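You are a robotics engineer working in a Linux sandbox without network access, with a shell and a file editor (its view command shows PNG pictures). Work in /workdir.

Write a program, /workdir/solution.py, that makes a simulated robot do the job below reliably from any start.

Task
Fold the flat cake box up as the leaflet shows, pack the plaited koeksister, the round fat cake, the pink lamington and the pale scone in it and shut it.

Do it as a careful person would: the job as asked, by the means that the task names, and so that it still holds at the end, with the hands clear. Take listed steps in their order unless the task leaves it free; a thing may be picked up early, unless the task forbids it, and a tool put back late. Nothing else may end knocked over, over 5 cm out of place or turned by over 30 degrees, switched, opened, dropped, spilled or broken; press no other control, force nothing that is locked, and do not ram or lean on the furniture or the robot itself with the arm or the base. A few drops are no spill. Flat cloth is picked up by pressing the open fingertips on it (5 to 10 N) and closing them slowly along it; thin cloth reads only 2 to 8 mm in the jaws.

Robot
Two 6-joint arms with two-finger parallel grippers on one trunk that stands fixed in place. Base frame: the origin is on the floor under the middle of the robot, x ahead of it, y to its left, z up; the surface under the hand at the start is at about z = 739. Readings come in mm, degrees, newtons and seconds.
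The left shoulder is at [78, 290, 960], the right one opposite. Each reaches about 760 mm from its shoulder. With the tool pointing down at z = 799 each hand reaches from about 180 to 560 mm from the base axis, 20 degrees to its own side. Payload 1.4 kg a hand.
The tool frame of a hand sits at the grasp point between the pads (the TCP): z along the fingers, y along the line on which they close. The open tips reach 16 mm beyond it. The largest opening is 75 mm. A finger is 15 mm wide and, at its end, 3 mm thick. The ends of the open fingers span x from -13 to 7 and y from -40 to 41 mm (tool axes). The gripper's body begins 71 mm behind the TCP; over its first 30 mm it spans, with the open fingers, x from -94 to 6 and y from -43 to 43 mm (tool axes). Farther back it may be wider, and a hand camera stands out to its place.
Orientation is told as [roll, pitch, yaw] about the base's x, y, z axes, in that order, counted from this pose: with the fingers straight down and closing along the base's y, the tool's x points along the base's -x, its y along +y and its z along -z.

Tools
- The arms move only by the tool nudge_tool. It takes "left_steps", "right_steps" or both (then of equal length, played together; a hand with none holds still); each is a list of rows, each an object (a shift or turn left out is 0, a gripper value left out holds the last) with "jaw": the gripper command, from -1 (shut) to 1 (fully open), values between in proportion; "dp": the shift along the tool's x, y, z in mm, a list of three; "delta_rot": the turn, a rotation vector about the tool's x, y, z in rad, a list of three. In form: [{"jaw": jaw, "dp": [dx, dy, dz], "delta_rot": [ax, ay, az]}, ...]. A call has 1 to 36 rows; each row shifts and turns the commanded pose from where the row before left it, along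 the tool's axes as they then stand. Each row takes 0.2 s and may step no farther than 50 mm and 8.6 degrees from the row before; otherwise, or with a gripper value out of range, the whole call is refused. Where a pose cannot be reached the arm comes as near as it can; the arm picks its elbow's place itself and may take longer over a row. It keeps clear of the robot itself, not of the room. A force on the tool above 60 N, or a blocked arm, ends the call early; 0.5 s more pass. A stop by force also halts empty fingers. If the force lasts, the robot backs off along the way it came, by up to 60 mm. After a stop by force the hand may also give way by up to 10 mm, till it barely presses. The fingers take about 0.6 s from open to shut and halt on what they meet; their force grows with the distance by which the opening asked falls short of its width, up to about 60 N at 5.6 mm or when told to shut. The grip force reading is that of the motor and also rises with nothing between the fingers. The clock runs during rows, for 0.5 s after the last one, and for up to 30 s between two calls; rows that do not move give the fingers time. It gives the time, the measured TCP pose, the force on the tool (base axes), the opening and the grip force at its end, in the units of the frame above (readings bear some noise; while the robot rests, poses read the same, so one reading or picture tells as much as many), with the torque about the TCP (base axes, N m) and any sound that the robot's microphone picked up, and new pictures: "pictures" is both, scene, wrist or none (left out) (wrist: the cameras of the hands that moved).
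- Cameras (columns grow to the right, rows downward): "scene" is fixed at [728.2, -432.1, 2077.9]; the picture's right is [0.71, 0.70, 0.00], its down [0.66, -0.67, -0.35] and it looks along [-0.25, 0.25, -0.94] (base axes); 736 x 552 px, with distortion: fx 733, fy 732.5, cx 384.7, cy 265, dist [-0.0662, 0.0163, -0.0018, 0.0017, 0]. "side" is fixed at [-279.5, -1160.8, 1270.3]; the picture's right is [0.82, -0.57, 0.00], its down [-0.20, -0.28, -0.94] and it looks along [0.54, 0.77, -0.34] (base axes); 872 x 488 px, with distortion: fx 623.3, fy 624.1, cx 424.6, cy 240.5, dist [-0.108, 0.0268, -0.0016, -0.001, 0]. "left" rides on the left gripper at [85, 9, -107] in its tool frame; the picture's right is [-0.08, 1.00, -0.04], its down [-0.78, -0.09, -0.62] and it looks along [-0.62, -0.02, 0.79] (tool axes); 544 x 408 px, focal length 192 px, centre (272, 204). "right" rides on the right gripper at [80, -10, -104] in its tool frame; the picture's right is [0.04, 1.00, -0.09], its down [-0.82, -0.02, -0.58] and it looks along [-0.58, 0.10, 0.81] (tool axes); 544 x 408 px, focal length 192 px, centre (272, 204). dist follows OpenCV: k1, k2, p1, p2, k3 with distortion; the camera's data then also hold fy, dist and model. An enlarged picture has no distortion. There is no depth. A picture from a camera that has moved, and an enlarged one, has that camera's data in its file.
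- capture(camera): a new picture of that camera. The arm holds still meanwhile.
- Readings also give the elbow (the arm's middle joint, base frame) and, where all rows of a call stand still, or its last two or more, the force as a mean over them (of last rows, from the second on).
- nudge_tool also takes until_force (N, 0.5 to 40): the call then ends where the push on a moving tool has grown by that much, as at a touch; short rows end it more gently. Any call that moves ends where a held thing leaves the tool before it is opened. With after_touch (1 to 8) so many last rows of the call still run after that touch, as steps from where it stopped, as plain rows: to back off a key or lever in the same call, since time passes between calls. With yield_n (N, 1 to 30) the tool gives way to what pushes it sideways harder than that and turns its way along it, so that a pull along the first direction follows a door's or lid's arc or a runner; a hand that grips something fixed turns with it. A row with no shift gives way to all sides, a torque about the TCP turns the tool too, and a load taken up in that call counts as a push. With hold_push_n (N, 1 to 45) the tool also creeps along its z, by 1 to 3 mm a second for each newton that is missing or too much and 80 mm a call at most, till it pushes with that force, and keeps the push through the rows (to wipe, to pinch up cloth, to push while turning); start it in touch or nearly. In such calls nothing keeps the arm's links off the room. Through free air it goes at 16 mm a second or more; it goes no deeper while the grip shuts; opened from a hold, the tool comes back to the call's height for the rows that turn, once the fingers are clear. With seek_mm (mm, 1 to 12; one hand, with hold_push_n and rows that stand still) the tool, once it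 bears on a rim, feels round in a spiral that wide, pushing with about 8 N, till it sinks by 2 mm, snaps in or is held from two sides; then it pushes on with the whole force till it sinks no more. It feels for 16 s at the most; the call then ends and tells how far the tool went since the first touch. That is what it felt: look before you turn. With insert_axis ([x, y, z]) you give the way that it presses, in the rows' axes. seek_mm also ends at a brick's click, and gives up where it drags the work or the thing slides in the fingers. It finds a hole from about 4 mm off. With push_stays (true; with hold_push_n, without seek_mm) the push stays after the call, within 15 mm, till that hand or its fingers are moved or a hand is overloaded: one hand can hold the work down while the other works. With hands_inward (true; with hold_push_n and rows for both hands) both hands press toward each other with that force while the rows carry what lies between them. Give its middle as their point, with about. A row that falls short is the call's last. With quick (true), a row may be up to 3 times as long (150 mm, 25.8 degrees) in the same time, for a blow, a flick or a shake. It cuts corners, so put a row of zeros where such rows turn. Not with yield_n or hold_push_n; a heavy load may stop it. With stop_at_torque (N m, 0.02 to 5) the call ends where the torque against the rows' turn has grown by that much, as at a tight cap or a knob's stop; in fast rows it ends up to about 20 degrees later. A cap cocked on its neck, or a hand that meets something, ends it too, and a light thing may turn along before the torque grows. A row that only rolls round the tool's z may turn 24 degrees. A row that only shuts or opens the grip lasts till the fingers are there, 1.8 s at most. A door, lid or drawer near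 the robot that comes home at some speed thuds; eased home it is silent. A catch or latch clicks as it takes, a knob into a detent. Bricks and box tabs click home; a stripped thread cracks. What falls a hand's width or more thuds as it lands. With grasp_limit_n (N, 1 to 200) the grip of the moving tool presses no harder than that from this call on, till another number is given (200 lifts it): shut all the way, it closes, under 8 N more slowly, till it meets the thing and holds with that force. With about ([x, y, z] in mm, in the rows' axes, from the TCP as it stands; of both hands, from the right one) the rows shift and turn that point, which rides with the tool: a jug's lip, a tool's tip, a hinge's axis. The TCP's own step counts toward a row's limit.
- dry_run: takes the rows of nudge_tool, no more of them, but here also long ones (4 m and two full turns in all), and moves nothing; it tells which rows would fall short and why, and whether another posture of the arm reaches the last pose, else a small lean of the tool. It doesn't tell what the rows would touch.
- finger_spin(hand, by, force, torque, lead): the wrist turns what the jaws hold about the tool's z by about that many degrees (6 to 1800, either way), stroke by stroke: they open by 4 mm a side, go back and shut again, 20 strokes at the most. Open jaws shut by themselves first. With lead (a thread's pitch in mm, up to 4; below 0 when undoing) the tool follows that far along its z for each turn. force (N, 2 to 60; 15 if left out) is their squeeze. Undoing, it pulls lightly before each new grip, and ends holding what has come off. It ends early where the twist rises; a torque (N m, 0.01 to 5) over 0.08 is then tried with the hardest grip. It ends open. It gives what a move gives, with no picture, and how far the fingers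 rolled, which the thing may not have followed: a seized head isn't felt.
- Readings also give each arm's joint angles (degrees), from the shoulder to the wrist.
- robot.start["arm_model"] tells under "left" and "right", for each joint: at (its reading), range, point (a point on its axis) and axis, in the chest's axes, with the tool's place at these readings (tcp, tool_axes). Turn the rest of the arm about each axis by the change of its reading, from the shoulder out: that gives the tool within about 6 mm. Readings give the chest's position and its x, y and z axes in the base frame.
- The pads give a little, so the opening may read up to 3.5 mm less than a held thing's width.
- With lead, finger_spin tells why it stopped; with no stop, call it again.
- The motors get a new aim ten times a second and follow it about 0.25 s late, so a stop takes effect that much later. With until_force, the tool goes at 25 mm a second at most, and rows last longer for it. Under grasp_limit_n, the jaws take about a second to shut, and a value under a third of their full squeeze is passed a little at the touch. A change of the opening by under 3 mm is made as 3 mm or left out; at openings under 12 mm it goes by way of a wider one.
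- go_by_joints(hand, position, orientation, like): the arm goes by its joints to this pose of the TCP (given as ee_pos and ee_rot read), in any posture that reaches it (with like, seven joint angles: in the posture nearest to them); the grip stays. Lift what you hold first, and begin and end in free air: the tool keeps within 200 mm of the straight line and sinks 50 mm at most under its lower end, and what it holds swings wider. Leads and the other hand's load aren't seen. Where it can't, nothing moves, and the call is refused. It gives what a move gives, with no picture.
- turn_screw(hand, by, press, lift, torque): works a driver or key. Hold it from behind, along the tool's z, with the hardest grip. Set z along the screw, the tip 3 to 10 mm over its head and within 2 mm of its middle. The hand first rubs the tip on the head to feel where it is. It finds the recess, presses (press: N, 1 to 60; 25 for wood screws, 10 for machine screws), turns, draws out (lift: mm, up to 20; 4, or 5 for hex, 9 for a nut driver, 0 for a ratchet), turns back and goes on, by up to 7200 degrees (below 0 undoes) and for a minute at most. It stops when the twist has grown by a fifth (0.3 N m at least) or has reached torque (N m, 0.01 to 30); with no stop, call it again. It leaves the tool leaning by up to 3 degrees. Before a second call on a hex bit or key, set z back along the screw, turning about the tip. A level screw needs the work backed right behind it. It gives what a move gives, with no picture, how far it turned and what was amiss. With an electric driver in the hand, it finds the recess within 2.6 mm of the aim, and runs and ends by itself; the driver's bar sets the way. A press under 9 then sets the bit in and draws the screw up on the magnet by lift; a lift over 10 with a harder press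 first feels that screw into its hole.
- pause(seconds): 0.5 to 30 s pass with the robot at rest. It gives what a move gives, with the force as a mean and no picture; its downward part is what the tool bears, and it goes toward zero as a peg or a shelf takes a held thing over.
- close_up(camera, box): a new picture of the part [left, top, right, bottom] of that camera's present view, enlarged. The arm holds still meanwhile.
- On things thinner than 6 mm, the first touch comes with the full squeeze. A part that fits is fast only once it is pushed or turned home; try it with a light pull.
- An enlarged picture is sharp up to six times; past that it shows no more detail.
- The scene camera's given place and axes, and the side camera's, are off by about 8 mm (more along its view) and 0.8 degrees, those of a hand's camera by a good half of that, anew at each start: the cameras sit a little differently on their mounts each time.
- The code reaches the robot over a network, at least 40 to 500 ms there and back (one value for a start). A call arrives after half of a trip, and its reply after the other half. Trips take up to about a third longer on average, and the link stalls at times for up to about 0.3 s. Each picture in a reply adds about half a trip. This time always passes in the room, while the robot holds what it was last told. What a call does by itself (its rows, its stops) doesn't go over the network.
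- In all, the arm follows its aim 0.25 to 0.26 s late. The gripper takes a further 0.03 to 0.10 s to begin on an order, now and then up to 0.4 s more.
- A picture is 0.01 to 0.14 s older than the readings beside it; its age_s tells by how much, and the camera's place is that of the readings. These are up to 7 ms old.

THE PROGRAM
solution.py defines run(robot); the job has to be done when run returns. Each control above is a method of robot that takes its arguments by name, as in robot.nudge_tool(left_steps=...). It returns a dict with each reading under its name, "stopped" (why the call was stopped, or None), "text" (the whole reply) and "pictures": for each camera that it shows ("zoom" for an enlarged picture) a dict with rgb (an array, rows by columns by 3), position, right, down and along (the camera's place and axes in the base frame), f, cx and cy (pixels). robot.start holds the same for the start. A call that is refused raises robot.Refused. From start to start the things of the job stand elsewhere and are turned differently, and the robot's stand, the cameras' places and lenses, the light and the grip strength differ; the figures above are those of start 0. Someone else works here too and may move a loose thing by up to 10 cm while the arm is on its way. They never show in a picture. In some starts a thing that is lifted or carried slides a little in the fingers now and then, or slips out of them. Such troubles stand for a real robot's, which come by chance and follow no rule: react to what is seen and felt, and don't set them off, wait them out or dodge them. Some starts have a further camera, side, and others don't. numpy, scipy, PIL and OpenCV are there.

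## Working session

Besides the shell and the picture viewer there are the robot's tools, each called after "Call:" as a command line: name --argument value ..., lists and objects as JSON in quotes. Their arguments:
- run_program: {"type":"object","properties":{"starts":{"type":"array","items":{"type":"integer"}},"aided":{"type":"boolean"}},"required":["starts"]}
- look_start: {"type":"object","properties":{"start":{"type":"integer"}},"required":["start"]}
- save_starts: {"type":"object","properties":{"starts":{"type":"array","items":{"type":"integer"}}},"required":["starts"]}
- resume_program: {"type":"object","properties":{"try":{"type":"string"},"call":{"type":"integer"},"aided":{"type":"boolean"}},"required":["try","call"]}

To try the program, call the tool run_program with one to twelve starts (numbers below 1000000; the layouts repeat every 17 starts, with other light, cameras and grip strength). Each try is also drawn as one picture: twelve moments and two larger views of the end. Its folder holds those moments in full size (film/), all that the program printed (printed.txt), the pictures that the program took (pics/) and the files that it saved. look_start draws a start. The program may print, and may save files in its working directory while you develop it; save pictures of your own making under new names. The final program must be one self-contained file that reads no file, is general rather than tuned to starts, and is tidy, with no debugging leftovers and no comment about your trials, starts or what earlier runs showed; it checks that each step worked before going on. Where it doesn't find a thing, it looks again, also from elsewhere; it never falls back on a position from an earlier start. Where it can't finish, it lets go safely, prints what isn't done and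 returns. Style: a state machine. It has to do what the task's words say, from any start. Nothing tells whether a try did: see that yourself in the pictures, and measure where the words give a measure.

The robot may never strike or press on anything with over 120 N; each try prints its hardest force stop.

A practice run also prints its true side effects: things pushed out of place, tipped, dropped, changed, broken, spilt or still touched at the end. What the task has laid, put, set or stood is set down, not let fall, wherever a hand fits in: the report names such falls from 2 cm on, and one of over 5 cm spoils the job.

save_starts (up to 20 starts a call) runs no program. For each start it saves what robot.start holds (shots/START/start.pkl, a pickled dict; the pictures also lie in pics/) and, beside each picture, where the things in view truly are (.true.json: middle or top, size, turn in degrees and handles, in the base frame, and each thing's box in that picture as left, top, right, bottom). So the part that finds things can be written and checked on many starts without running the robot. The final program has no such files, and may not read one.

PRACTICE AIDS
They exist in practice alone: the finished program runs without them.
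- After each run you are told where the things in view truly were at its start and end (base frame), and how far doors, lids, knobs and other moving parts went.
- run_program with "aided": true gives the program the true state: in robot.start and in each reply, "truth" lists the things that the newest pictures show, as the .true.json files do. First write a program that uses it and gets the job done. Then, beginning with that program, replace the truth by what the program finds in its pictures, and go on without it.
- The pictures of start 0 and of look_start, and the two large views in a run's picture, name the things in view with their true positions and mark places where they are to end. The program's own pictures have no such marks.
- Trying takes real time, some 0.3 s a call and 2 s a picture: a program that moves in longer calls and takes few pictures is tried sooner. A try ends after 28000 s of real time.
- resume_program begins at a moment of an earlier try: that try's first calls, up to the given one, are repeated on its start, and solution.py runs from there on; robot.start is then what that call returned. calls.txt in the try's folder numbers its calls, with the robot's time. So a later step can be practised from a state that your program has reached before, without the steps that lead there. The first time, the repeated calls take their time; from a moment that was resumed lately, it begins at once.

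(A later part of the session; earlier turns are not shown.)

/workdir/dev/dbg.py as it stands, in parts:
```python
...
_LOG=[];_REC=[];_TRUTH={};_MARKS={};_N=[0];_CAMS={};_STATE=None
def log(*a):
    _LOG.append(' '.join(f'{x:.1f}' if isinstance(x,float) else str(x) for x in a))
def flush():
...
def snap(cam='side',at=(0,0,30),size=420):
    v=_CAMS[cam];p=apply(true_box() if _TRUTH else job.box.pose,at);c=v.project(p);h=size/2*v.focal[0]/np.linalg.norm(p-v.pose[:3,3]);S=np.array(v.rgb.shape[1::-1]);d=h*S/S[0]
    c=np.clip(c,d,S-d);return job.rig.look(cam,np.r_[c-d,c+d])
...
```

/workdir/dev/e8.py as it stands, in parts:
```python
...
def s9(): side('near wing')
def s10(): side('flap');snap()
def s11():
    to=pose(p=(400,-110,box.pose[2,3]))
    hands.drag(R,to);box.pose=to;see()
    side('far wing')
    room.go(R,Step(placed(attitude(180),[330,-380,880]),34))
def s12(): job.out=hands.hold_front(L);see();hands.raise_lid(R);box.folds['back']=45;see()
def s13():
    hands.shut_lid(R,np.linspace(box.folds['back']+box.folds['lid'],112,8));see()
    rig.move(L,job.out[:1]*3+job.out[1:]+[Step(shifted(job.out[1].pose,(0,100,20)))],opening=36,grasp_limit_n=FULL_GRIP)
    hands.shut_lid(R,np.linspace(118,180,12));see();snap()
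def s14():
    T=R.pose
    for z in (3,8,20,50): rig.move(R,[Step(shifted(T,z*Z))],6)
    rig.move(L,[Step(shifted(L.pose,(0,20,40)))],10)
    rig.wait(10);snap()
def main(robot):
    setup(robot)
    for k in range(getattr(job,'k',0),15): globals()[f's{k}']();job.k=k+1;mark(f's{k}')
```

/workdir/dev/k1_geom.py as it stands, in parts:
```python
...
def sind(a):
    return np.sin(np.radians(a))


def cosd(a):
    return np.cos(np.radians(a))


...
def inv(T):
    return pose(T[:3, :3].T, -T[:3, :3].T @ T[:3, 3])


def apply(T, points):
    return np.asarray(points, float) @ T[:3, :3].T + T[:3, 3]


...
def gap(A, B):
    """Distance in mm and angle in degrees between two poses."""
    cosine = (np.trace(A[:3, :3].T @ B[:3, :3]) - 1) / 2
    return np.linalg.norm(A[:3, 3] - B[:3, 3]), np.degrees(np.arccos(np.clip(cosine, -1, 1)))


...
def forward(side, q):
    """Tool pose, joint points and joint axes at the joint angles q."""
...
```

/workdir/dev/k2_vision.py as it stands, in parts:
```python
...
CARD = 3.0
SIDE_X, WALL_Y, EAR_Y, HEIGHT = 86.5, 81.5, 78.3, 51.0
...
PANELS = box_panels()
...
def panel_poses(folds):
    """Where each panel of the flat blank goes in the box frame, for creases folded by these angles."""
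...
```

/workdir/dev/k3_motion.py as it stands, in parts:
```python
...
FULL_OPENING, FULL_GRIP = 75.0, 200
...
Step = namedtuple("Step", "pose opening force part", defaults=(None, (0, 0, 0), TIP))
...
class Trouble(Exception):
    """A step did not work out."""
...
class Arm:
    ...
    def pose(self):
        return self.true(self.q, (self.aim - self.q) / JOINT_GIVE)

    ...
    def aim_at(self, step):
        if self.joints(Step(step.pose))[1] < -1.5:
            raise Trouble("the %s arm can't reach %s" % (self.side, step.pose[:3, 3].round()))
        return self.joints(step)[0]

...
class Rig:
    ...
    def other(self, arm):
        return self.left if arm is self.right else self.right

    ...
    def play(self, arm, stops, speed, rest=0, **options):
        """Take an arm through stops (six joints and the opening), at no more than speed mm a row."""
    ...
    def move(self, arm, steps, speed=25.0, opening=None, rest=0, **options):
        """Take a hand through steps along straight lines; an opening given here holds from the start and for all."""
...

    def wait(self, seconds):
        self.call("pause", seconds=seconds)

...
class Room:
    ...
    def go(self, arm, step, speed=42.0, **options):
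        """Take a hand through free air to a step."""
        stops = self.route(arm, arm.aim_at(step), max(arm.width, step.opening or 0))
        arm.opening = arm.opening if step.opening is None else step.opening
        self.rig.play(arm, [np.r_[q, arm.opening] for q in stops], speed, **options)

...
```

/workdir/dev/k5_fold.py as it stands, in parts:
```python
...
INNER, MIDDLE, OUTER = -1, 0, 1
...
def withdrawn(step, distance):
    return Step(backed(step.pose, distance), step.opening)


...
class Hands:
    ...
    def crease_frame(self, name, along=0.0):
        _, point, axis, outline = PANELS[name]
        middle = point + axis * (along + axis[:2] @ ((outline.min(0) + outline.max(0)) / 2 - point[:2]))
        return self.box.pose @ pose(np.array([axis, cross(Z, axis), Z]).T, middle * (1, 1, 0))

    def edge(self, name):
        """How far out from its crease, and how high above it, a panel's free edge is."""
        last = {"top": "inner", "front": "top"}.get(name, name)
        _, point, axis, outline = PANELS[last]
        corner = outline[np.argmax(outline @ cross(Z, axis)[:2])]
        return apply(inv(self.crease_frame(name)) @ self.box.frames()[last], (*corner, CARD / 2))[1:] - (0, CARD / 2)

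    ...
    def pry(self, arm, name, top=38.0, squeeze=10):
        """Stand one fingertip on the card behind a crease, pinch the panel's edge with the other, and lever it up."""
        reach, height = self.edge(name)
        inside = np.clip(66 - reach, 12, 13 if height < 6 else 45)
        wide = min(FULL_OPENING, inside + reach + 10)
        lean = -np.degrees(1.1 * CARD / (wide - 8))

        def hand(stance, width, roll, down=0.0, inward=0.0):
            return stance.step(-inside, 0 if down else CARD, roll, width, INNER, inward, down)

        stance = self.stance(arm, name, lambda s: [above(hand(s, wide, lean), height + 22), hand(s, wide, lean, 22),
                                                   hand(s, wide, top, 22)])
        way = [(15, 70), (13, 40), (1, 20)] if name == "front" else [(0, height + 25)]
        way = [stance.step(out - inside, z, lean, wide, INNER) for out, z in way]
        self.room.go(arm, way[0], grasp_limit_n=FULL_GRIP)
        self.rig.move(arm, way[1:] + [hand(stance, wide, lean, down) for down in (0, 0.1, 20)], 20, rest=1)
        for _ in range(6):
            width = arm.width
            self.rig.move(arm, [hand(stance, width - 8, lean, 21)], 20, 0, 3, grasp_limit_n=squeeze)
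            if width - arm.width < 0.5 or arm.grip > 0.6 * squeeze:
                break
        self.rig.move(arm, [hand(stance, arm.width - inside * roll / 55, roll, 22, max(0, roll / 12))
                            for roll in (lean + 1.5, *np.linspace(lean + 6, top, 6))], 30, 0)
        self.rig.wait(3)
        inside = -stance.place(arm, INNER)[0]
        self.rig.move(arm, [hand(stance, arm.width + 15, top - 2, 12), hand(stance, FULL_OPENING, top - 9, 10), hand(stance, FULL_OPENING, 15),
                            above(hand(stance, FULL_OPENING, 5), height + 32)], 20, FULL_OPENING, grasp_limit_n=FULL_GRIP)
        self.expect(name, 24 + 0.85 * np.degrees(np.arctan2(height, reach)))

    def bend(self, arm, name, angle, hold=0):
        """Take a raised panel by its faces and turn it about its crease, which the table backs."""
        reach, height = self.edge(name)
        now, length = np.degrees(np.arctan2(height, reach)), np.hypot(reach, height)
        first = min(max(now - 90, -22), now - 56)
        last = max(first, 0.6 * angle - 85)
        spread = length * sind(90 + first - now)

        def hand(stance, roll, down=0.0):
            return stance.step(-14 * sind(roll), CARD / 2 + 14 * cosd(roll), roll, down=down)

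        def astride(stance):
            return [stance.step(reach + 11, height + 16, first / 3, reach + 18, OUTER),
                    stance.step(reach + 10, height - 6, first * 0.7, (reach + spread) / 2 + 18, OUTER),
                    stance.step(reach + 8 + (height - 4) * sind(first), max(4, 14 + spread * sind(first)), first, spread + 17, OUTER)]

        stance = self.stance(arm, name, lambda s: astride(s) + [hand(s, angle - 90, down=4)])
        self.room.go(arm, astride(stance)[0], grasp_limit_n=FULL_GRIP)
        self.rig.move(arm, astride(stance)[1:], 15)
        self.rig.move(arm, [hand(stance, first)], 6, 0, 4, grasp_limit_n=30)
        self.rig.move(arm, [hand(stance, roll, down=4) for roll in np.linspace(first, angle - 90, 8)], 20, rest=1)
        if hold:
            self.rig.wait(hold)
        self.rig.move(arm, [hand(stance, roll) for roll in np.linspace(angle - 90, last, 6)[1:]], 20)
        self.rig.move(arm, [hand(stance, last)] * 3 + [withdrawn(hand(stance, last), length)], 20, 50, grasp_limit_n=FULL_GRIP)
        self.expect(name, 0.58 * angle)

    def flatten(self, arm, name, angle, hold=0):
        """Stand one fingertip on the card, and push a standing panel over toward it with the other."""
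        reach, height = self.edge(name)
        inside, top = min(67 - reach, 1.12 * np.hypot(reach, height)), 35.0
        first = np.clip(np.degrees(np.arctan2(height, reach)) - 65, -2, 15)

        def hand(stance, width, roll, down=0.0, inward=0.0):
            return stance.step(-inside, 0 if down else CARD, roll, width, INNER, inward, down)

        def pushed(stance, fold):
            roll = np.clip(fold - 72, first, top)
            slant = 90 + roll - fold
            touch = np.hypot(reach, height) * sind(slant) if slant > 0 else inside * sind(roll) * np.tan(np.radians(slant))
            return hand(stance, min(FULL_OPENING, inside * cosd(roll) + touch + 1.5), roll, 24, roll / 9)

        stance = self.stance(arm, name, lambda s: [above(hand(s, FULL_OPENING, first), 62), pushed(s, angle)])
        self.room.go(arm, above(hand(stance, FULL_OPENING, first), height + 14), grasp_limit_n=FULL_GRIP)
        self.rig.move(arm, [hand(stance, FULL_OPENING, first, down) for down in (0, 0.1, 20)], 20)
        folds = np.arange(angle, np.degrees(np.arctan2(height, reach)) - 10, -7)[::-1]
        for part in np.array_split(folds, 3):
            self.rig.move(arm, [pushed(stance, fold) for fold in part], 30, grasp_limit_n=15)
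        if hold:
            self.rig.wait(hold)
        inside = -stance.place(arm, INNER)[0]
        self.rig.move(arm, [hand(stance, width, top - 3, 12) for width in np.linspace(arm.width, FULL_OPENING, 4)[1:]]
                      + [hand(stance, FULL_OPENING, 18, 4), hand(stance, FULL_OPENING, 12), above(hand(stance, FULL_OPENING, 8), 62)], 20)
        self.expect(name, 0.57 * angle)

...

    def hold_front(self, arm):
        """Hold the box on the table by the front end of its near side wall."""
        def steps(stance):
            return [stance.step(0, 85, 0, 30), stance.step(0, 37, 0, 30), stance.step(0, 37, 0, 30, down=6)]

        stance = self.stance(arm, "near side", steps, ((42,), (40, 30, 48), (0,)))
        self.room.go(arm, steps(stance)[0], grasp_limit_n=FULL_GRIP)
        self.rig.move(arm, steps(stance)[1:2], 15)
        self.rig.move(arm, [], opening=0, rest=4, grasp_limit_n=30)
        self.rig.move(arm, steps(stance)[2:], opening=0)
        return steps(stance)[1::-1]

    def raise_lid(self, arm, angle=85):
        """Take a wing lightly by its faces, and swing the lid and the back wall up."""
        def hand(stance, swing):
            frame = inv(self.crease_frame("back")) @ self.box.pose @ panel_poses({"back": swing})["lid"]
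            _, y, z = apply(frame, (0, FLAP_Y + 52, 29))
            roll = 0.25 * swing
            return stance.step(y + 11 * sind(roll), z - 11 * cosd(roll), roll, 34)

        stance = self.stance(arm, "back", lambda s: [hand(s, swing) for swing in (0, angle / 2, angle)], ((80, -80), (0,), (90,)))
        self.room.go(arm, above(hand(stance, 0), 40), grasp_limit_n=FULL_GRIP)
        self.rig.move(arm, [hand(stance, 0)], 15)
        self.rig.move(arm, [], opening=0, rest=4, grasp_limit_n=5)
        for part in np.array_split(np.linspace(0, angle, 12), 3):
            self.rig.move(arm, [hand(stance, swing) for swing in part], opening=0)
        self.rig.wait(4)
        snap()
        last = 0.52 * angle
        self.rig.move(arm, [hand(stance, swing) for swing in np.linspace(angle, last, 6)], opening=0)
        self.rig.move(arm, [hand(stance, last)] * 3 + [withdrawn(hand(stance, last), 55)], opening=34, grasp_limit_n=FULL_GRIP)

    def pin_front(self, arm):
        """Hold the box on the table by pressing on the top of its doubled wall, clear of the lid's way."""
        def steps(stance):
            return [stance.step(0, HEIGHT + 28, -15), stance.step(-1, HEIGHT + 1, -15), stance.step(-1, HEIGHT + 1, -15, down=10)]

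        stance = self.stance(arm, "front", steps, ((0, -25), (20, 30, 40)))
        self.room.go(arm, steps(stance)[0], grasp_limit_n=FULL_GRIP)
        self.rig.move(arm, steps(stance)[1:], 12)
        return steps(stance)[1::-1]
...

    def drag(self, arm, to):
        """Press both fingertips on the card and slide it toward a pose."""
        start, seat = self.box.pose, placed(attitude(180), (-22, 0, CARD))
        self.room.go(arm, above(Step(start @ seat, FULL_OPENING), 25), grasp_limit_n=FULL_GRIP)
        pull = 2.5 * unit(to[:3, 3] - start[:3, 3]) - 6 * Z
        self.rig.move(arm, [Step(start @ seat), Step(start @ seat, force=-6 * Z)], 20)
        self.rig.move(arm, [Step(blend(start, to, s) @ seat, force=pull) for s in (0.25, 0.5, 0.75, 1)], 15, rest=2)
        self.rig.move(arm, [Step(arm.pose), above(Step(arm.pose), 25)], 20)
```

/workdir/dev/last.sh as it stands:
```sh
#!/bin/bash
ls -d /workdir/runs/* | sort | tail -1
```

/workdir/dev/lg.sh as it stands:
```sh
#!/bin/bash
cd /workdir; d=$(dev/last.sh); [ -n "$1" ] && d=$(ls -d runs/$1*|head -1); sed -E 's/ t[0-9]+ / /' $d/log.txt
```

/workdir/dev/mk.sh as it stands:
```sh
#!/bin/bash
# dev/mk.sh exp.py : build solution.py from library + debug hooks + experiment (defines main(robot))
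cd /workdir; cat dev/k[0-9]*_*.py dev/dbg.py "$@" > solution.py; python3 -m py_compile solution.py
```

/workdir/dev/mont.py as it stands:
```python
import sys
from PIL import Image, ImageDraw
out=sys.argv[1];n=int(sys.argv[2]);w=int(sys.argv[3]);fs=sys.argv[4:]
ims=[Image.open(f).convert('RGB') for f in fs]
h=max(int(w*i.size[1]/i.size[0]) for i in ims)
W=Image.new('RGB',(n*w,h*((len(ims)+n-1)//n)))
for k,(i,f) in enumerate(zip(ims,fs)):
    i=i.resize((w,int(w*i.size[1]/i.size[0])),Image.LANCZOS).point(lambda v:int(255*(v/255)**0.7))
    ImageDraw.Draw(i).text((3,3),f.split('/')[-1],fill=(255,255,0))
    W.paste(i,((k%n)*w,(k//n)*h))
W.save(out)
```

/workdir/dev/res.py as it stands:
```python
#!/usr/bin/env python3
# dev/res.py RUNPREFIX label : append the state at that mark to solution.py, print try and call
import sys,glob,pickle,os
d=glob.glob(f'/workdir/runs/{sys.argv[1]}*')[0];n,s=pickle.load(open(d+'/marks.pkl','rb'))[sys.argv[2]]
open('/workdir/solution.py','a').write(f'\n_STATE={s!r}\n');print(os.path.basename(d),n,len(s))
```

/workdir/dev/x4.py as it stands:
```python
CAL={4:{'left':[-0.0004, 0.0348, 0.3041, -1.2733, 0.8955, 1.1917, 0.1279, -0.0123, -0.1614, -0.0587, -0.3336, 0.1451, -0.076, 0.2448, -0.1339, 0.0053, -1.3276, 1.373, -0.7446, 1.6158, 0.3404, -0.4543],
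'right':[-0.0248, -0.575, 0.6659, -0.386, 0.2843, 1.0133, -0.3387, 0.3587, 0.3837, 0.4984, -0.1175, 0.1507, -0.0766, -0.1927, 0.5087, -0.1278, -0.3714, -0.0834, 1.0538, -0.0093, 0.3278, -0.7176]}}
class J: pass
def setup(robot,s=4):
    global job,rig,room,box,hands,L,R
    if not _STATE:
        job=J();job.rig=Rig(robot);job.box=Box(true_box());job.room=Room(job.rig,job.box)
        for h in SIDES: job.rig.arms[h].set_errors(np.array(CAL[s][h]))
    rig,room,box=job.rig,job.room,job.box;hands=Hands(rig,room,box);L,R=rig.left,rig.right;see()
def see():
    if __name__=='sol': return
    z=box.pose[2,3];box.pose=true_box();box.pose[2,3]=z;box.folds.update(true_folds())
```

View /workdir/pics/m.png

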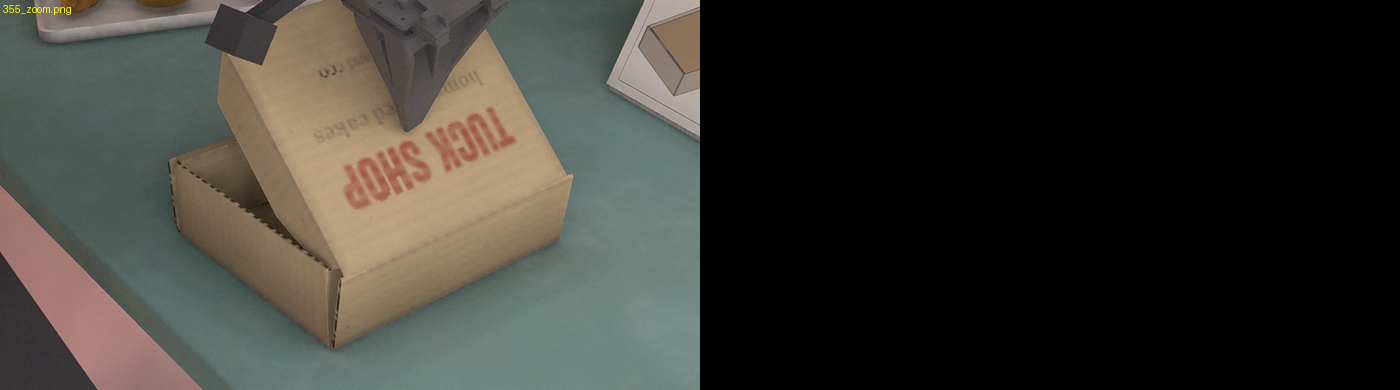

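```bash
cd /workdir
python3 - <<'E'
s=open('dev/k3_motion.py').read()
s=s.replace('''    def wait(self, seconds):''','''    def guide(self, arm, steps, strain=30.0, **options):
        """Take a hand through steps against a light load, making up each time for how far it has stayed behind."""
        boost = np.zeros(6)
        for step in steps:
            goal = arm.aim_at(step)
            self.play(arm, [np.r_[goal + boost, arm.opening if step.opening is None else step.opening]], 12, **options)
            boost += 0.8 * (goal - arm.q)
            log('  strain',gap(forward(arm.side, arm.aim)[0], arm.reading)[0],'lag',gap(forward(arm.side, goal)[0], arm.reading)[0])
            if gap(forward(arm.side, goal + boost)[0], arm.reading)[0] > strain:
                self.play(arm, [np.r_[arm.q, arm.opening]], 12)
                raise Trouble("something holds the %s hand back" % arm.side)

    def wait(self, seconds):''')
open('dev/k3_motion.py','w').write(s)
s=open('dev/k5_fold.py').read()
i=s.index('    def hold_front');j=s.index('    def drag')
s=s[:i]+'''    def hold_front(self, arm):
        """Hold the box by its doubled wall."""
        def steps(stance):
            return [stance.step(-3.4, 85, 0, 36), stance.step(-3.4, 36, 0, 36), stance.step(-3.4, 36, 0, 36, down=6)]

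        stance = self.stance(arm, "front", steps, ((0, -25), (20, 30, 40)))
        self.room.go(arm, steps(stance)[0], grasp_limit_n=FULL_GRIP)
        self.rig.move(arm, steps(stance)[1:2], 15)
        self.rig.move(arm, [], opening=0, rest=4, grasp_limit_n=30)
        self.rig.move(arm, steps(stance)[2:], opening=0)
        return steps(stance)[1::-1]

    def on_lid(self, crease, panel, along, off, **folds):
        """The place (y, z) by a crease of a point that is so far along a panel of the lid, and off its outer face."""
        frame = inv(self.crease_frame(crease)) @ self.box.pose @ panel_poses({**self.box.folds, **folds})[panel]
        return apply(frame, (0, PANELS[panel][1][1] - along, -off))[1:]

    def raise_lid(self, arm, crease=112.0, angle=78.0):
        """Take the raised flap by its faces, crease it, and swing the lid and the back wall up by it."""
        def hand(stance, swing, flap, down=0.0):
            return stance.step(*self.on_lid("flap", "flap", 16, -CARD / 2, back=swing, flap=flap), swing + flap - 90, down=down)

        stance, now = self.take(arm, "flap", lambda s: [hand(s, 0, crease), hand(s, angle, 52)])
        self.rig.move(arm, [hand(stance, 0, flap, 4) for flap in np.linspace(now, crease, 6)], 20, rest=1)
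        self.rig.wait(4)
        self.rig.move(arm, [hand(stance, 0, flap) for flap in np.linspace(crease, 66, 5)], 20)
        for part in np.array_split(np.linspace(0, angle, 12), 3):
            self.rig.move(arm, [hand(stance, swing, max(52, 64 - swing)) for swing in part])
        self.rig.wait(4)
        snap()
        last = 0.52 * angle
        self.rig.move(arm, [hand(stance, swing, 56) for swing in np.linspace(angle, last, 6)])
        self.rig.move(arm, [hand(stance, last, 62)] * 3 + [withdrawn(hand(stance, last, 62), 50)], opening=50, grasp_limit_n=FULL_GRIP)

    def back_up(self, arm):
        """Set the shut fingers against the front wall, so that the box can't slide forward."""
        stance = self.stance(arm, "front", lambda s: [s.step(y, 38, -45) for y in (25, 4)], ((0,), (20, 30, 40)))
        self.room.go(arm, stance.step(25, 38, -45), grasp_limit_n=FULL_GRIP)
        self.rig.guide(arm, [stance.step(y, 38, -45) for y in (12, 3)])
        return [stance.step(30, 45, -45)]

    def lower_lid(self, arm, angle=68.0):
        """Push the back wall upright with one fingertip, and bring the lid down with the other."""
        def push(stance, panel, along, off=2.0, **folds):
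            return stance.step(*self.on_lid("back", panel, along, off, **folds), -66)

        def fork(stance, lid):
            reach, drop = np.interp(lid, (10, 40), (35, 62)), 15.0
            y, z = self.on_lid("back", "lid", reach, 0, back=90, lid=lid) - (CARD / 2, HEIGHT - drop)
            return stance.step(CARD / 2, HEIGHT - drop, max(-66, -np.degrees(np.arctan2(z, -y))), np.hypot(y, z), OUTER)

        now = self.box.folds["back"]
        stance = self.stance(arm, "back", lambda s: [push(s, "lid", 105, 22), push(s, "back", 36, back=70), fork(s, 30), fork(s, angle)],
                             ((0,), (30, 20, 40)))
        self.room.go(arm, withdrawn(push(stance, "lid", 105, 22), 45), grasp_limit_n=FULL_GRIP)
        self.rig.move(arm, [push(stance, "lid", 105, 22)], 20)
        self.rig.guide(arm, [push(stance, "lid", along, back=max(now, back)) for along, back in ((100, 0), (80, 52), (50, 58), (15, 62))]
                       + [push(stance, "back", 36, back=back) for back in (64, 78, 90, 90)]
                       + [fork(stance, lid) for lid in (20, 30, 40, 48, 55, 62, angle, angle)], 40)

    def tuck_flap(self, arm):
        """Push the flap in with the shut fingers, and lead it down behind the front wall."""
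        y, z = self.on_lid("front", "flap", 27, 1.5)
        stance = self.stance(arm, "front", lambda s: [s.step(y + 18, z + 18, -40), s.step(-14, 58, -40)], ((0,), (20, 30, 40)))
        self.room.go(arm, stance.step(y + 18, z + 18, -40), grasp_limit_n=FULL_GRIP)
        way = [(y + 5, z + 5), *np.linspace((y, z), (-14, 76), 5)[1:], (-14, 74), (-13, 66), (-12, 58)]
        self.rig.guide(arm, [stance.step(*place, -40) for place in way], 60)
        snap(at=(0,60,50),size=300)
        self.rig.move(arm, [stance.step(0, 62, -40), stance.step(25, 75, -40)], 12)

    def press_lid(self, arm):
        def steps(stance):
            return [stance.step(-35, z, -15) for z in (120, 85, 72, 62, 54)] + [stance.step(-35, 53, -15, down=8)]

        stance = self.stance(arm, "front", steps, ((0,), (20, 30, 40)))
        self.room.go(arm, steps(stance)[0], grasp_limit_n=FULL_GRIP)
        for step in steps(stance)[1:] + steps(stance)[3::-3]:
            self.rig.move(arm, [step], 10)

'''+s[j:]
i=s.index('    def bend');j=s.index('    def flatten')
s=s[:i]+'''    def take(self, arm, name, later):
        """Take a raised panel by its faces, in a stance that allows the later steps; gives that and the panel's angle."""
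        reach, height = self.edge(name)
        now, length = np.degrees(np.arctan2(height, reach)), np.hypot(reach, height)
        first = min(max(now - 90, -22), now - 56)
        spread = length * sind(90 + first - now)

        def astride(stance):
            return [stance.step(reach + 11, height + 16, first / 3, reach + 18, OUTER),
                    stance.step(reach + 10, height - 6, first * 0.7, (reach + spread) / 2 + 18, OUTER),
                    stance.step(reach + 8 + (height - 4) * sind(first), max(4, 14 + spread * sind(first)), first, spread + 17, OUTER)]

        stance = self.stance(arm, name, lambda s: astride(s) + later(s))
        self.room.go(arm, astride(stance)[0], grasp_limit_n=FULL_GRIP)
        self.rig.move(arm, astride(stance)[1:], 15)
        self.rig.move(arm, [stance.step(-16 * sind(first), CARD / 2 + 16 * cosd(first), first)], 6, 0, 4, grasp_limit_n=30)
        return stance, first + 90

'''+s[j:]
open('dev/k5_fold.py','w').write(s)
s=open('dev/e8.py').read()
i=s.index('def s10');j=s.index('def main')
s=s[:i]+'''def s10():
    to=pose(p=(400,-110,box.pose[2,3]))
    hands.drag(R,to);box.pose=to;see()
    for k in range(2):
        if __name__!='sol': hands.pry(R,'flap')
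        box.folds['flap']=42;see()
def s11():
    out=hands.hold_front(L);see();hands.raise_lid(R);box.folds.update(back=38,flap=62);see()
    rig.move(L,out[:1]*3+out[1:],opening=36,grasp_limit_n=FULL_GRIP);see()
def s12(): out=hands.back_up(L);see();hands.lower_lid(R);snap();rig.move(L,out,12);box.folds.update(back=88,lid=68);see()
def s13(): hands.tuck_flap(L);box.folds.update(flap=95,lid=80);see()
def s14():
    hands.press_lid(L);rig.move(R,[withdrawn(Step(R.pose),60)],12);rig.wait(10);snap()
'''+s[j:]
open('dev/e8.py','w').write(s)
s=open('dev/dbg.py').read()
s=s.replace('''    _LOG.append(' '.join(f'{x:.1f}' if isinstance(x,float) else str(x) for x in a))''','''    t=' '.join(f'{x:.1f}' if isinstance(x,float) else str(x) for x in a)
    if t.startswith('  ') and _LOG: _LOG[-1]+=t[1:]
    else: _LOG.append(t)''')
open('dev/dbg.py','w').write(s)
E
dev/mk.sh dev/x4.py dev/e8.py; python3 dev/res.py 037 s9; python3 dev/fake.py; grep -v '^#' /tmp/fake/log.txt
```

```text
037_start4 195 6596
  File "/workdir/solution.py", line 954, in hold_front
    stance = self.stance(arm, "front", steps, ((0, -25), (20, 30, 40)))
  File "/workdir/solution.py", line 797, in stance
    raise Trouble("the %s hand can't get at the %s" % (arm.side, name))
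sol.Trouble: the left hand can't get at the front

== s10 199 cpu 0.6
Traceback (most recent call last):
  File "/workdir/solution.py", line 1102, in run
    main(robot)
    ~~~~^^^^^^^
  File "/workdir/solution.py", line 1157, in main
    for k in range(getattr(job,'k',0),15): globals()[f's{k}']();job.k=k+1;mark(f's{k}')
                                           ~~~~~~~~~~~~~~~~~~^^
  File "/workdir/solution.py", line 1149, in s11
    out=hands.hold_front(L);see();hands.raise_lid(R);box.folds.update(back=38,flap=62);see()
  File "/workdir/solution.py", line 954, in hold_front
    stance = self.stance(arm, "front", steps, ((0, -25), (20, 30, 40)))
  File "/workdir/solution.py", line 797, in stance
    raise Trouble("the %s hand can't get at the %s" % (arm.side, name))
sol.Trouble: the left hand can't get at the front

== end 199 cpu 0.6
```

```bash
cd /workdir && sed -i "s/        if __name__!='sol': hands.pry(R,'flap')/        hands.pry(R,'flap') if __name__!='sol' else room.go(R,Step(box.pose@placed(attitude(180),(0,-300,70))))/" dev/e8.py
dev/mk.sh dev/x4.py dev/e8.py; python3 dev/res.py 037 s9; python3 dev/fake.py >/dev/null; grep -v '^#' /tmp/fake/log.txt | grep -v '^ *[~^]*$' | cut -c1-170
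```

```text
037_start4 195 6596
== s10 201 cpu 0.6
stance front 14.0 [ 0.  81.5  0. ] [-9.4  0.  -3.4]
stance flap 9.5 [   0.  -284.6    0. ] [ 9.4 -0.  -3.4]
== s11 219 cpu 0.8
stance front 14.0 [ 0.  81.5  0. ] [-9.4  0.  -3.4]
stance back 14.0 [  0.  -81.5   0. ] [ 8.7 -0.  -5. ]
== s12 242 cpu 1.2
stance front 2.1 [ 0.  81.5  0. ] [-9.4  0.  -3.4]
== s13 253 cpu 1.3
stance front 2.1 [ 0.  81.5  0. ] [-9.4  0.  -3.4]
== s14 264 cpu 1.4
== end 264 cpu 1.4
```

Call:
resume_program --try "037_start4" --call 195 --aided true

```text
start 4: the program ran to its end; ended at 596 s after 37 calls; force stops 0; side effects: none; picture: runs/043_start4/film.png
truly, at the start (base frame, mm): flat cake box middle [428.0, -132.0, 735.0], turned -179.0 degrees; plaited koeksister middle [394.0, 350.0, 748.0], turned -134.0 degrees; flat cake box inside top [428.0, -134.0, 737.0], turned -179.0 degrees; round fat cake middle [446.0, 316.0, 752.0], turned 173.0 degrees; pink lamington middle [529.0, 281.0, 751.0], turned 37.0 degrees; pale scone middle [607.0, 281.0, 752.0], turned 91.0 degrees; flat cake box right front ear middle [314.0, -28.0, 735.0], turned to -0.0 degrees (shut 90.0, open 0.0); flat cake box right side middle [316.0, -135.0, 735.0], turned to 0.0 degrees (shut 90.0, open 0.0); flat cake box front wall middle [425.0, -25.0, 735.0], turned to -0.0 degrees (shut 90.0, open 0.0); flat cake box wall top middle [425.0, 4.0, 735.0], turned to -0.0 degrees (shut 90.0, open 0.0); flat cake box inner wall middle [424.0, 32.0, 735.0], turned to -0.0 degrees (shut 90.0, open 0.0); flat cake box right back ear middle [319.0, -242.0, 735.0], turned to 0.0 degrees (shut 90.0, open 0.0); flat cake box back wall middle [431.0, -239.0, 735.0], turned to -0.0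 degrees (shut 90.0, open 0.0); flat cake box left front ear middle [537.0, -22.0, 735.0], turned to -0.0 degrees (shut 90.0, open 0.0); flat cake box left side middle [540.0, -129.0, 735.0], turned to 0.0 degrees (shut 90.0, open 0.0); enamel cake tray middle [509.0, 306.0, 740.0], turned -106.0 degrees
truly, at the end (base frame, mm): flat cake box middle [406.0, -128.0, 735.0], turned -172.0 degrees; plaited koeksister middle [394.0, 350.0, 748.0], turned -134.0 degrees; flat cake box inside top [406.0, -130.0, 737.0], turned -172.0 degrees; round fat cake middle [446.0, 316.0, 752.0], turned 173.0 degrees; pink lamington middle [529.0, 281.0, 751.0], turned 37.0 degrees; pale scone middle [607.0, 281.0, 752.0], turned 91.0 degrees; flat cake box wall top middle [395.0, -50.0, 787.0], turned to 84.8 degrees (shut 90.0, open 0.0); flat cake box front wall middle [395.0, -47.0, 761.0], turned to 89.5 degrees (shut 90.0, open 0.0); flat cake box inner wall middle [396.0, -54.0, 762.0], turned to 94.4 degrees (shut 90.0, open 0.0); flat cake box left front ear middle [452.0, -42.0, 761.0], turned to 89.6 degrees (shut 90.0, open 0.0); flat cake box right side middle [321.0, -140.0, 761.0], turned to 91.1 degrees (shut 90.0, open 0.0); flat cake box left side middle [492.0, -116.0, 761.0], turned to 89.6 degrees (shut 90.0, open 0.0); flat cake box right back ear middle [360.0, -213.0, 760.0], turned to 90.7 degrees (shut 90.0, open 0.0); flat cake box left back ear middle [474.0, -197.0, 761.0], turned to 91.2 degrees (shut 90.0, open 0.0); flat cake box right lid wing middle [355.0, -349.0, 755.0], turned to 94.2 degrees (shut 90.0, open 0.0); flat cake box back wall middle [420.0, -234.0, 735.0], turned to -0.0 degrees (shut 90.0, open 0.0)
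truly, parts that move: flat cake box right front ear turns from 90 (shut) to 0 (open) degrees: -0 at the start, -0 to 90 on the way, 89.6 at the end; flat cake box right side turns from 90 (shut) to 0 (open) degrees: 0 at the start, 0 to 91.1 on the way, 91.1 at the end; flat cake box front wall turns from 90 (shut) to 0 (open) degrees: -0 at the start, -0 to 90.5 on the way, 89.5 at the end; flat cake box wall top turns from 90 (shut) to 0 (open) degrees: -0 at the start, -0 to 88.2 on the way, 84.8 at the end; flat cake box inner wall turns from 90 (shut) to 0 (open) degrees: -0 at the start, -0 to 100.9 on the way, 94.4 at the end; flat cake box right back ear turns from 90 (shut) to 0 (open) degrees: 0 at the start, 0 to 90.7 on the way, 90.7 at the end; flat cake box back wall turns from 90 (shut) to 0 (open) degrees: -0 at the start, -0.1 to -0 on the way, -0 at the end; flat cake box left front ear turns from 90 (shut) to 0 (open) degrees: -0 at the start, -0 to 90 on the way, 89.6 at the end
h(s, "lid", 105, 22), push(s, "back", 36, back=70), fork(s, 30), fork(s, angle)],
                         ((0,), (30, 20, 40)))
  File "solution.py", line 797, in stance
    raise Trouble("the %s hand can't get at the %s" % (arm.side, name))
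<run_path>.Trouble: the right hand can't get at the back
```

```bash
cd /workdir && dev/lg.sh | grep -v stance | sed -E 's/ w0 g[0-9]+//' | cut -c1-150 | head -90; python3 dev/mont.py pics/m.png 2 640 $(ls $(dev/last.sh)/pics/*zoom.png | tail -n 4)
```

```text
#196 r[-22 -5 25] F[1 1 3] w74 |403,-216 y13 F89 T87 I92 nS91 fS90 nFE90 fFE90 nBE91 fBE91 nW94 fW92
#197 r[-22 -4 2] F[1 -1 10] w74
#198 r[-22 16 2] F[-2 -3 7] w74 |405,-128 y7
#199 r[-20 13 25] F[6 1 -2] w74
#200 r[-24 -307 18] F[-8 4 1] w65
#201 r[-26 -309 2] F[-2 3 23] w65
#202 r[-25 -305 2] F[1 0 24] w61 g8 |405,-129 y7
#203 r[-24 -290 16] F[2 -1 22] w33
#204 |405,-130 y7
#205 r[-21 -320 40] F[-5 3 0] w75
#206 r[-24 -307 20] F[-5 2 1] w65
#207 r[-25 -308 2] F[-1 1 23] w65
#208 r[-24 -305 2] F[0 0 23] w63 g7 |405,-131 y7
#209 r[-24 -287 15] F[3 0 22] w28 |406,-132 y7
#210 |406,-133 y7
#211 r[-23 -317 39] F[-8 5 1] w75
== s10 211 cpu 0.7
#212 l[8 77 87] F[-7 11 -1] w36
#213 l[7 81 36] F[-4 6 1] w36
#214 l[6 79 33] F[-1 3 0] w9 g35 |406,-132 y7 I94
#215 l[6 78 34] F[2 -4 8] w9 g35
#216 r[-20 -313 24] F[2 -2 1] w60
#217 r[-18 -330 21] F[-4 9 3] w40
#218 r[-22 -315 8] F[1 -3 0] |406,-128 y8 F90
#219 r[-39 -283 6] F[0 -1 2]
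#220 t569
#221 r[-25 -298 16] F[-3 5 3]
#222 r[-24 -285 90] F[2 -1 -5]
#223 r[-24 -217 172] F[-1 -2 -1]
#224 r[-22 -119 211] F[-1 -3 -3]
#225 t583
#227 r[-23 -240 148] F[-4 3 -2]
#228 r[-48 -229 191] F[-2 0 -3] w50
#229 l[7 77 84] F[-4 5 -2] w36 F90 T85
== s11 229 cpu 1.1
#230 l[4 107 38] F[1 0 4]
#231 l[5 95 37] F[-1 1 0] strain 1.9 lag 1.9
#232 l[5 87 39] F[-2 2 2] strain 1.9 lag 0.8
Traceback (most recent call last):
  File "solution.py", line 1102, in run
    main(robot)
    ~~~~^^^^^^^
  File "solution.py", line 1157, in main
    for k in range(getattr(job,'k',0),15): globals()[f's{k}']();job.k=k+1;mark(f's{k}')
                                           ~~~~~~~~~~~~~~~~~~^^
  File "solution.py", line 1151, in s12
    def s12(): out=hands.back_up(L);see();hands.lower_lid(R);snap();rig.move(L,out,12);box.folds.update(back=88,lid=68);see()
                                          ~~~~~~~~~~~~~~~^^^
  File "solution.py", line 1001, in lower_lid
                         ((0,), (30, 20, 40)))
<run_path>.Trouble: the right hand can't get at the back

== end 232 cpu 1.2
```

View /workdir/pics/m.png

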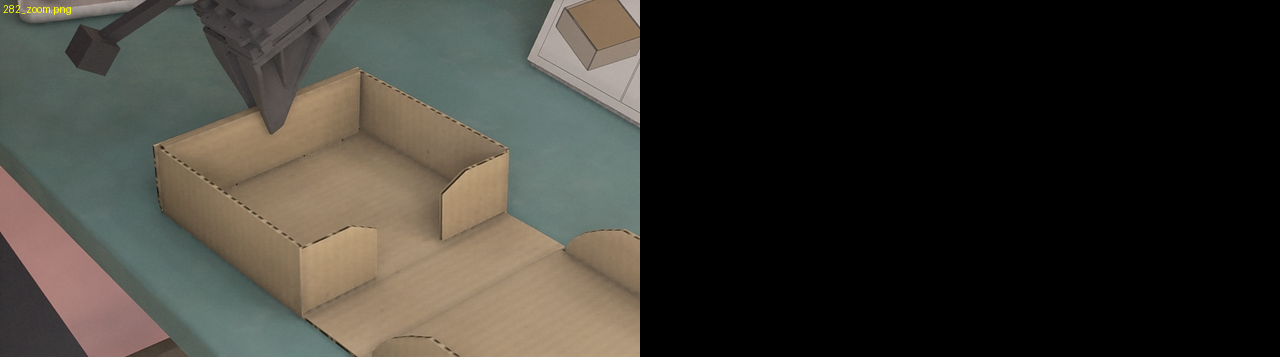

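```bash
cd /workdir && grep stance runs/043*/log.txt | head -2; python3 - <<'E'
s=open('dev/k5_fold.py').read()
s=s.replace('''        self.rig.move(arm, [hand(stance, arm.width - inside * roll / 55, roll, 22, max(0, roll / 12))
                            for roll in (lean + 1.5, *np.linspace(lean + 6, top, 6))], 30, 0)
''','''        if height < 6:
            self.rig.move(arm, [hand(stance, inside + reach, roll, 22) for roll in lean + np.arange(0.5, 7, 0.5)], 20, 0)
        self.rig.move(arm, [hand(stance, arm.width - inside * roll / 55, roll, 22, max(0, roll / 12))
                            for roll in np.linspace(lean + 7, top, 6)], 30, 0)
''')
open('dev/k5_fold.py','w').write(s)
E
sed -i "s/        box.folds\['flap'\]=42;see()/        box.folds['flap']=42;see();assert box.folds['flap']>10/" dev/e8.py
dev/mk.sh dev/x4.py dev/e8.py; python3 dev/res.py 037 s9
cat > dev/ll.sh <<'E'
#!/bin/bash
/workdir/dev/lg.sh $1 | grep -v stance | sed -E 's/ w0 g[0-9]+//' | grep -v '^ *[~^]*$' | cut -c1-150
E
chmod +x dev/ll.sh
```

```text
stance flap 12.5 [ -25.  -284.6    0. ] [10. -0.  0.]
stance flap 12.5 [ -25.  -284.6    0. ] [10. -0.  0.]
037_start4 195 6596
```

Call:
resume_program --try "037_start4" --call 195 --aided true

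```text
start 4: the program ran to its end; ended at 619 s after 53 calls; force stops 0; side effects: cake box front is still touched; cake box back is still touched; cake box lid is still touched; picture: runs/044_start4/film.png
truly, at the start (base frame, mm): flat cake box middle [428.0, -132.0, 735.0], turned -179.0 degrees; plaited koeksister middle [394.0, 350.0, 748.0], turned -134.0 degrees; flat cake box inside top [428.0, -134.0, 737.0], turned -179.0 degrees; round fat cake middle [446.0, 316.0, 752.0], turned 173.0 degrees; pink lamington middle [529.0, 281.0, 751.0], turned 37.0 degrees; pale scone middle [607.0, 281.0, 752.0], turned 91.0 degrees; flat cake box right front ear middle [314.0, -28.0, 735.0], turned to -0.0 degrees (shut 90.0, open 0.0); flat cake box right side middle [316.0, -135.0, 735.0], turned to 0.0 degrees (shut 90.0, open 0.0); flat cake box front wall middle [425.0, -25.0, 735.0], turned to -0.0 degrees (shut 90.0, open 0.0); flat cake box wall top middle [425.0, 4.0, 735.0], turned to -0.0 degrees (shut 90.0, open 0.0); flat cake box inner wall middle [424.0, 32.0, 735.0], turned to -0.0 degrees (shut 90.0, open 0.0); flat cake box right back ear middle [319.0, -242.0, 735.0], turned to 0.0 degrees (shut 90.0, open 0.0); flat cake box back wall middle [431.0, -239.0, 735.0], turned to -0.0 degrees (shut 90.0, open 0.0); flat cake box left front ear middle [537.0, -22.0, 735.0], turned to -0.0 degrees (shut 90.0, open 0.0); flat cake box left side middle [540.0, -129.0, 735.0], turned to 0.0 degrees (shut 90.0, open 0.0); enamel cake tray middle [509.0, 306.0, 740.0], turned -106.0 degrees
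truly, at the end (base frame, mm): flat cake box middle [415.0, -123.0, 762.0], turned -166.0 degrees; plaited koeksister middle [394.0, 350.0, 748.0], turned -134.0 degrees; flat cake box inside top [415.0, -124.0, 764.0], turned -166.0 degrees; round fat cake middle [446.0, 316.0, 752.0], turned 173.0 degrees; pink lamington middle [529.0, 281.0, 751.0], turned 37.0 degrees; pale scone middle [607.0, 281.0, 752.0], turned 91.0 degrees; flat cake box wall top middle [394.0, -34.0, 785.0], turned to 83.7 degrees (shut 90.0, open 0.0); flat cake box front wall middle [395.0, -39.0, 760.0], turned to 89.5 degrees (shut 90.0, open 0.0); flat cake box inner wall middle [397.0, -46.0, 763.0], turned to 95.4 degrees (shut 90.0, open 0.0); flat cake box back wall middle [432.0, -191.0, 813.0], turned to 87.2 degrees (shut 90.0, open 0.0); flat cake box right back ear middle [375.0, -199.0, 811.0], turned to 91.6 degrees (shut 90.0, open 0.0); flat cake box left back ear middle [487.0, -172.0, 811.0], turned to 91.6 degrees (shut 90.0, open 0.0); flat cake box lid middle [425.0, -163.0, 911.0], turned to 0.4 degrees (shut 90.0, open 0.0); flat cake box left side middle [498.0, -94.0, 786.0], turned to 89.6 degrees (shut 90.0, open 0.0); flat cake box right side middle [330.0, -135.0, 786.0], turned to 91.1 degrees (shut 90.0, open 0.0); flat cake box right lid wing middle [342.0, -162.0, 909.0], turned to 94.2 degrees (shut 90.0, open 0.0)
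truly, parts that move: flat cake box right front ear turns from 90 (shut) to 0 (open) degrees: -0 at the start, -0 to -0 on the way, -0 at the end; flat cake box right side turns from 90 (shut) to 0 (open) degrees: 0 at the start, 0 to 91.1 on the way, 91.1 at the end; flat cake box front wall turns from 90 (shut) to 0 (open) degrees: -0 at the start, -0 to 90.5 on the way, 89.5 at the end; flat cake box wall top turns from 90 (shut) to 0 (open) degrees: -0 at the start, -0 to 86.9 on the way, 83.7 at the end; flat cake box inner wall turns from 90 (shut) to 0 (open) degrees: -0 at the start, -0 to 95.4 on the way, 95.4 at the end; flat cake box right back ear turns from 90 (shut) to 0 (open) degrees: 0 at the start, 0 to 91.6 on the way, 91.6 at the end; flat cake box back wall turns from 90 (shut) to 0 (open) degrees: -0 at the start, -0.1 to 90.5 on the way, 87.2 at the end; flat cake box left front ear turns from 90 (shut) to 0 (open) degrees: -0 at the start, -0 to -0 on the way, -0 at the end
, 30, 40, 48, 55, 62, angle, angle)], 40)
                   ^^^^^^^^^^^^^^^^^^^^^^^^^^^^^^^^^^^^^^^^^^^^^^^^^^^^^^^^^^^^^^^^^^^^^^^^^^^^
  File "solution.py", line 627, in guide
    raise Trouble("something holds the %s hand back" % arm.side)
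<run_path>.Trouble: something holds the right hand back
```

```bash
cd /workdir && dev/ll.sh | tail -n +5; python3 dev/mont.py pics/m.png 2 640 $(ls $(dev/last.sh)/pics/*zoom.png | tail -n 4)
```

```text
#200 r[-23 -308 18] F[-5 2 2] w65
#201 r[-25 -309 2] F[0 1 23] w65
#202 r[-24 -307 2] F[1 -1 23] w63 g8
#203 r[-23 -301 4] F[1 0 23] w51 g11 Fl6
#204 r[-24 -296 21] F[1 -2 26] w47 g8 Fl50
#205 t532
#206 r[-23 -317 40] F[-1 1 -1] w75 Fl25
#207 r[-24 -296 39] F[-2 1 -1] w75
#208 r[-25 -298 2] F[0 4 22] w74
#209 r[-26 -294 2] F[1 1 23] w70 g8 |405,-132 y7
#210 r[-25 -281 23] F[2 0 24] w50 g10 Fl82
#211 t545
#212 r[-24 -302 54] F[1 1 -2] w74 |405,-133 y7 Fl45
== s10 212 cpu 0.8
#213 l[4 77 86] F[-7 11 -2] w36
#214 l[5 78 37] F[0 0 1] w36
#215 l[5 79 33] F[-1 0 0] w9 g36 I94
#216 l[5 79 34] F[4 -6 7] w9 g36
#217 r[-19 -305 48] F[2 -1 0] w48
#218 r[-19 -303 13] F[-5 7 3] w34
#219 r[-24 -290 18] F[-2 0 2] w2 g56 |405,-133 y8 Fl66
#220 r[-22 -277 18] F[-2 0 8] w2 g30 |405,-134 y8 Fl110
#221 t570
#222 r[-23 -293 18] F[-2 5 1] w2 g29 |406,-134 y8 Fl65
#223 r[-22 -276 88] F[3 -3 -1] w2 g29 |405,-134 y8 TILT1 F90 B14 L9 Fl50
#224 r[-22 -213 170] F[4 -4 1] w2 g29 |406,-134 y8 TILT1 B39 L12
#225 r[-22 -116 212] F[-5 -5 -2] w2 g29 |405,-134 y8 TILT1 B67 Fl51
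#226 |405,-133 y8 TILT1 L11
#228 r[-25 -235 148] F[-1 2 0] w2 g29 |406,-134 y8 F90 B38 L2 Fl57
#229 r[-48 -224 192] F[2 -3 -2] w50 B28 L-0
#230 l[5 80 86] F[0 1 -3] w36 T84
== s11 230 cpu 1.1
#231 l[3 109 38] F[1 -1 3]
#232 l[4 95 39] F[-2 2 2] strain 1.3 lag 1.3
#233 l[6 86 39] F[2 1 3] strain 1.0 lag 0.6
#234 r[-16 -270 66] F[-5 9 3]
#235 r[6 -236 51] F[4 -10 -5]
#236 r[9 -223 66] F[6 -7 -5] |406,-134 y7 B30 strain 4.6 lag 4.6
#237 r[9 -171 102] F[1 -3 -5] |405,-134 y7 B48 L2 strain 7.1 lag 3.1
#238 r[9 -142 88] F[1 -4 0] B54 strain 7.4 lag 2.1
#239 r[6 -121 60] F[-4 -1 4] |406,-133 y7 B57 strain 8.7 lag 1.9
#240 r[7 -112 41] F[-4 2 4] |407,-131 y8 F90 B54 L-0 strain 15.3 lag 9.9
#241 r[7 -102 32] F[-2 0 4] |407,-130 y7 I95 B61 strain 16.1 lag 5.4
#242 r[6 -93 35] F[-2 0 2] |406,-130 y7 B75 strain 16.4 lag 3.1
#243 r[6 -92 36] F[1 -4 -1] B77 strain 16.4 lag 2.1
#244 r[6 -76 41] F[4 -7 -4] w60 |407,-130 y7 TILT18 B90 strain 15.3 lag 2.2
#245 r[4 -75 42] F[0 -3 -1] w69 |407,-129 y7 TILT20 strain 13.4 lag 2.8
#246 r[5 -72 45] F[4 -8 -1] w73 |407,-127 y7 TILT26 strain 17.0 lag 8.7
#247 r[2 -84 45] F[-1 -7 4] w73 |413,-122 y12 TILT21 strain 31.0 lag 15.1
#248 r[3 -91 49] F[-4 3 3] w73 |415,-123 y14 TILT19 F90 B87
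Traceback (most recent call last):
  File "solution.py", line 1104, in run
    main(robot)
  File "solution.py", line 1159, in main
    for k in range(getattr(job,'k',0),15): globals()[f's{k}']();job.k=k+1;mark(f's{k}')
  File "solution.py", line 1153, in s12
    def s12(): out=hands.back_up(L);see();hands.lower_lid(R);snap();rig.move(L,out,12);box.folds.update(back=88,lid=68);see()
  File "solution.py", line 1007, in lower_lid
  File "solution.py", line 627, in guide
    raise Trouble("something holds the %s hand back" % arm.side)
<run_path>.Trouble: something holds the right hand back
== end 248 cpu 1.5
```

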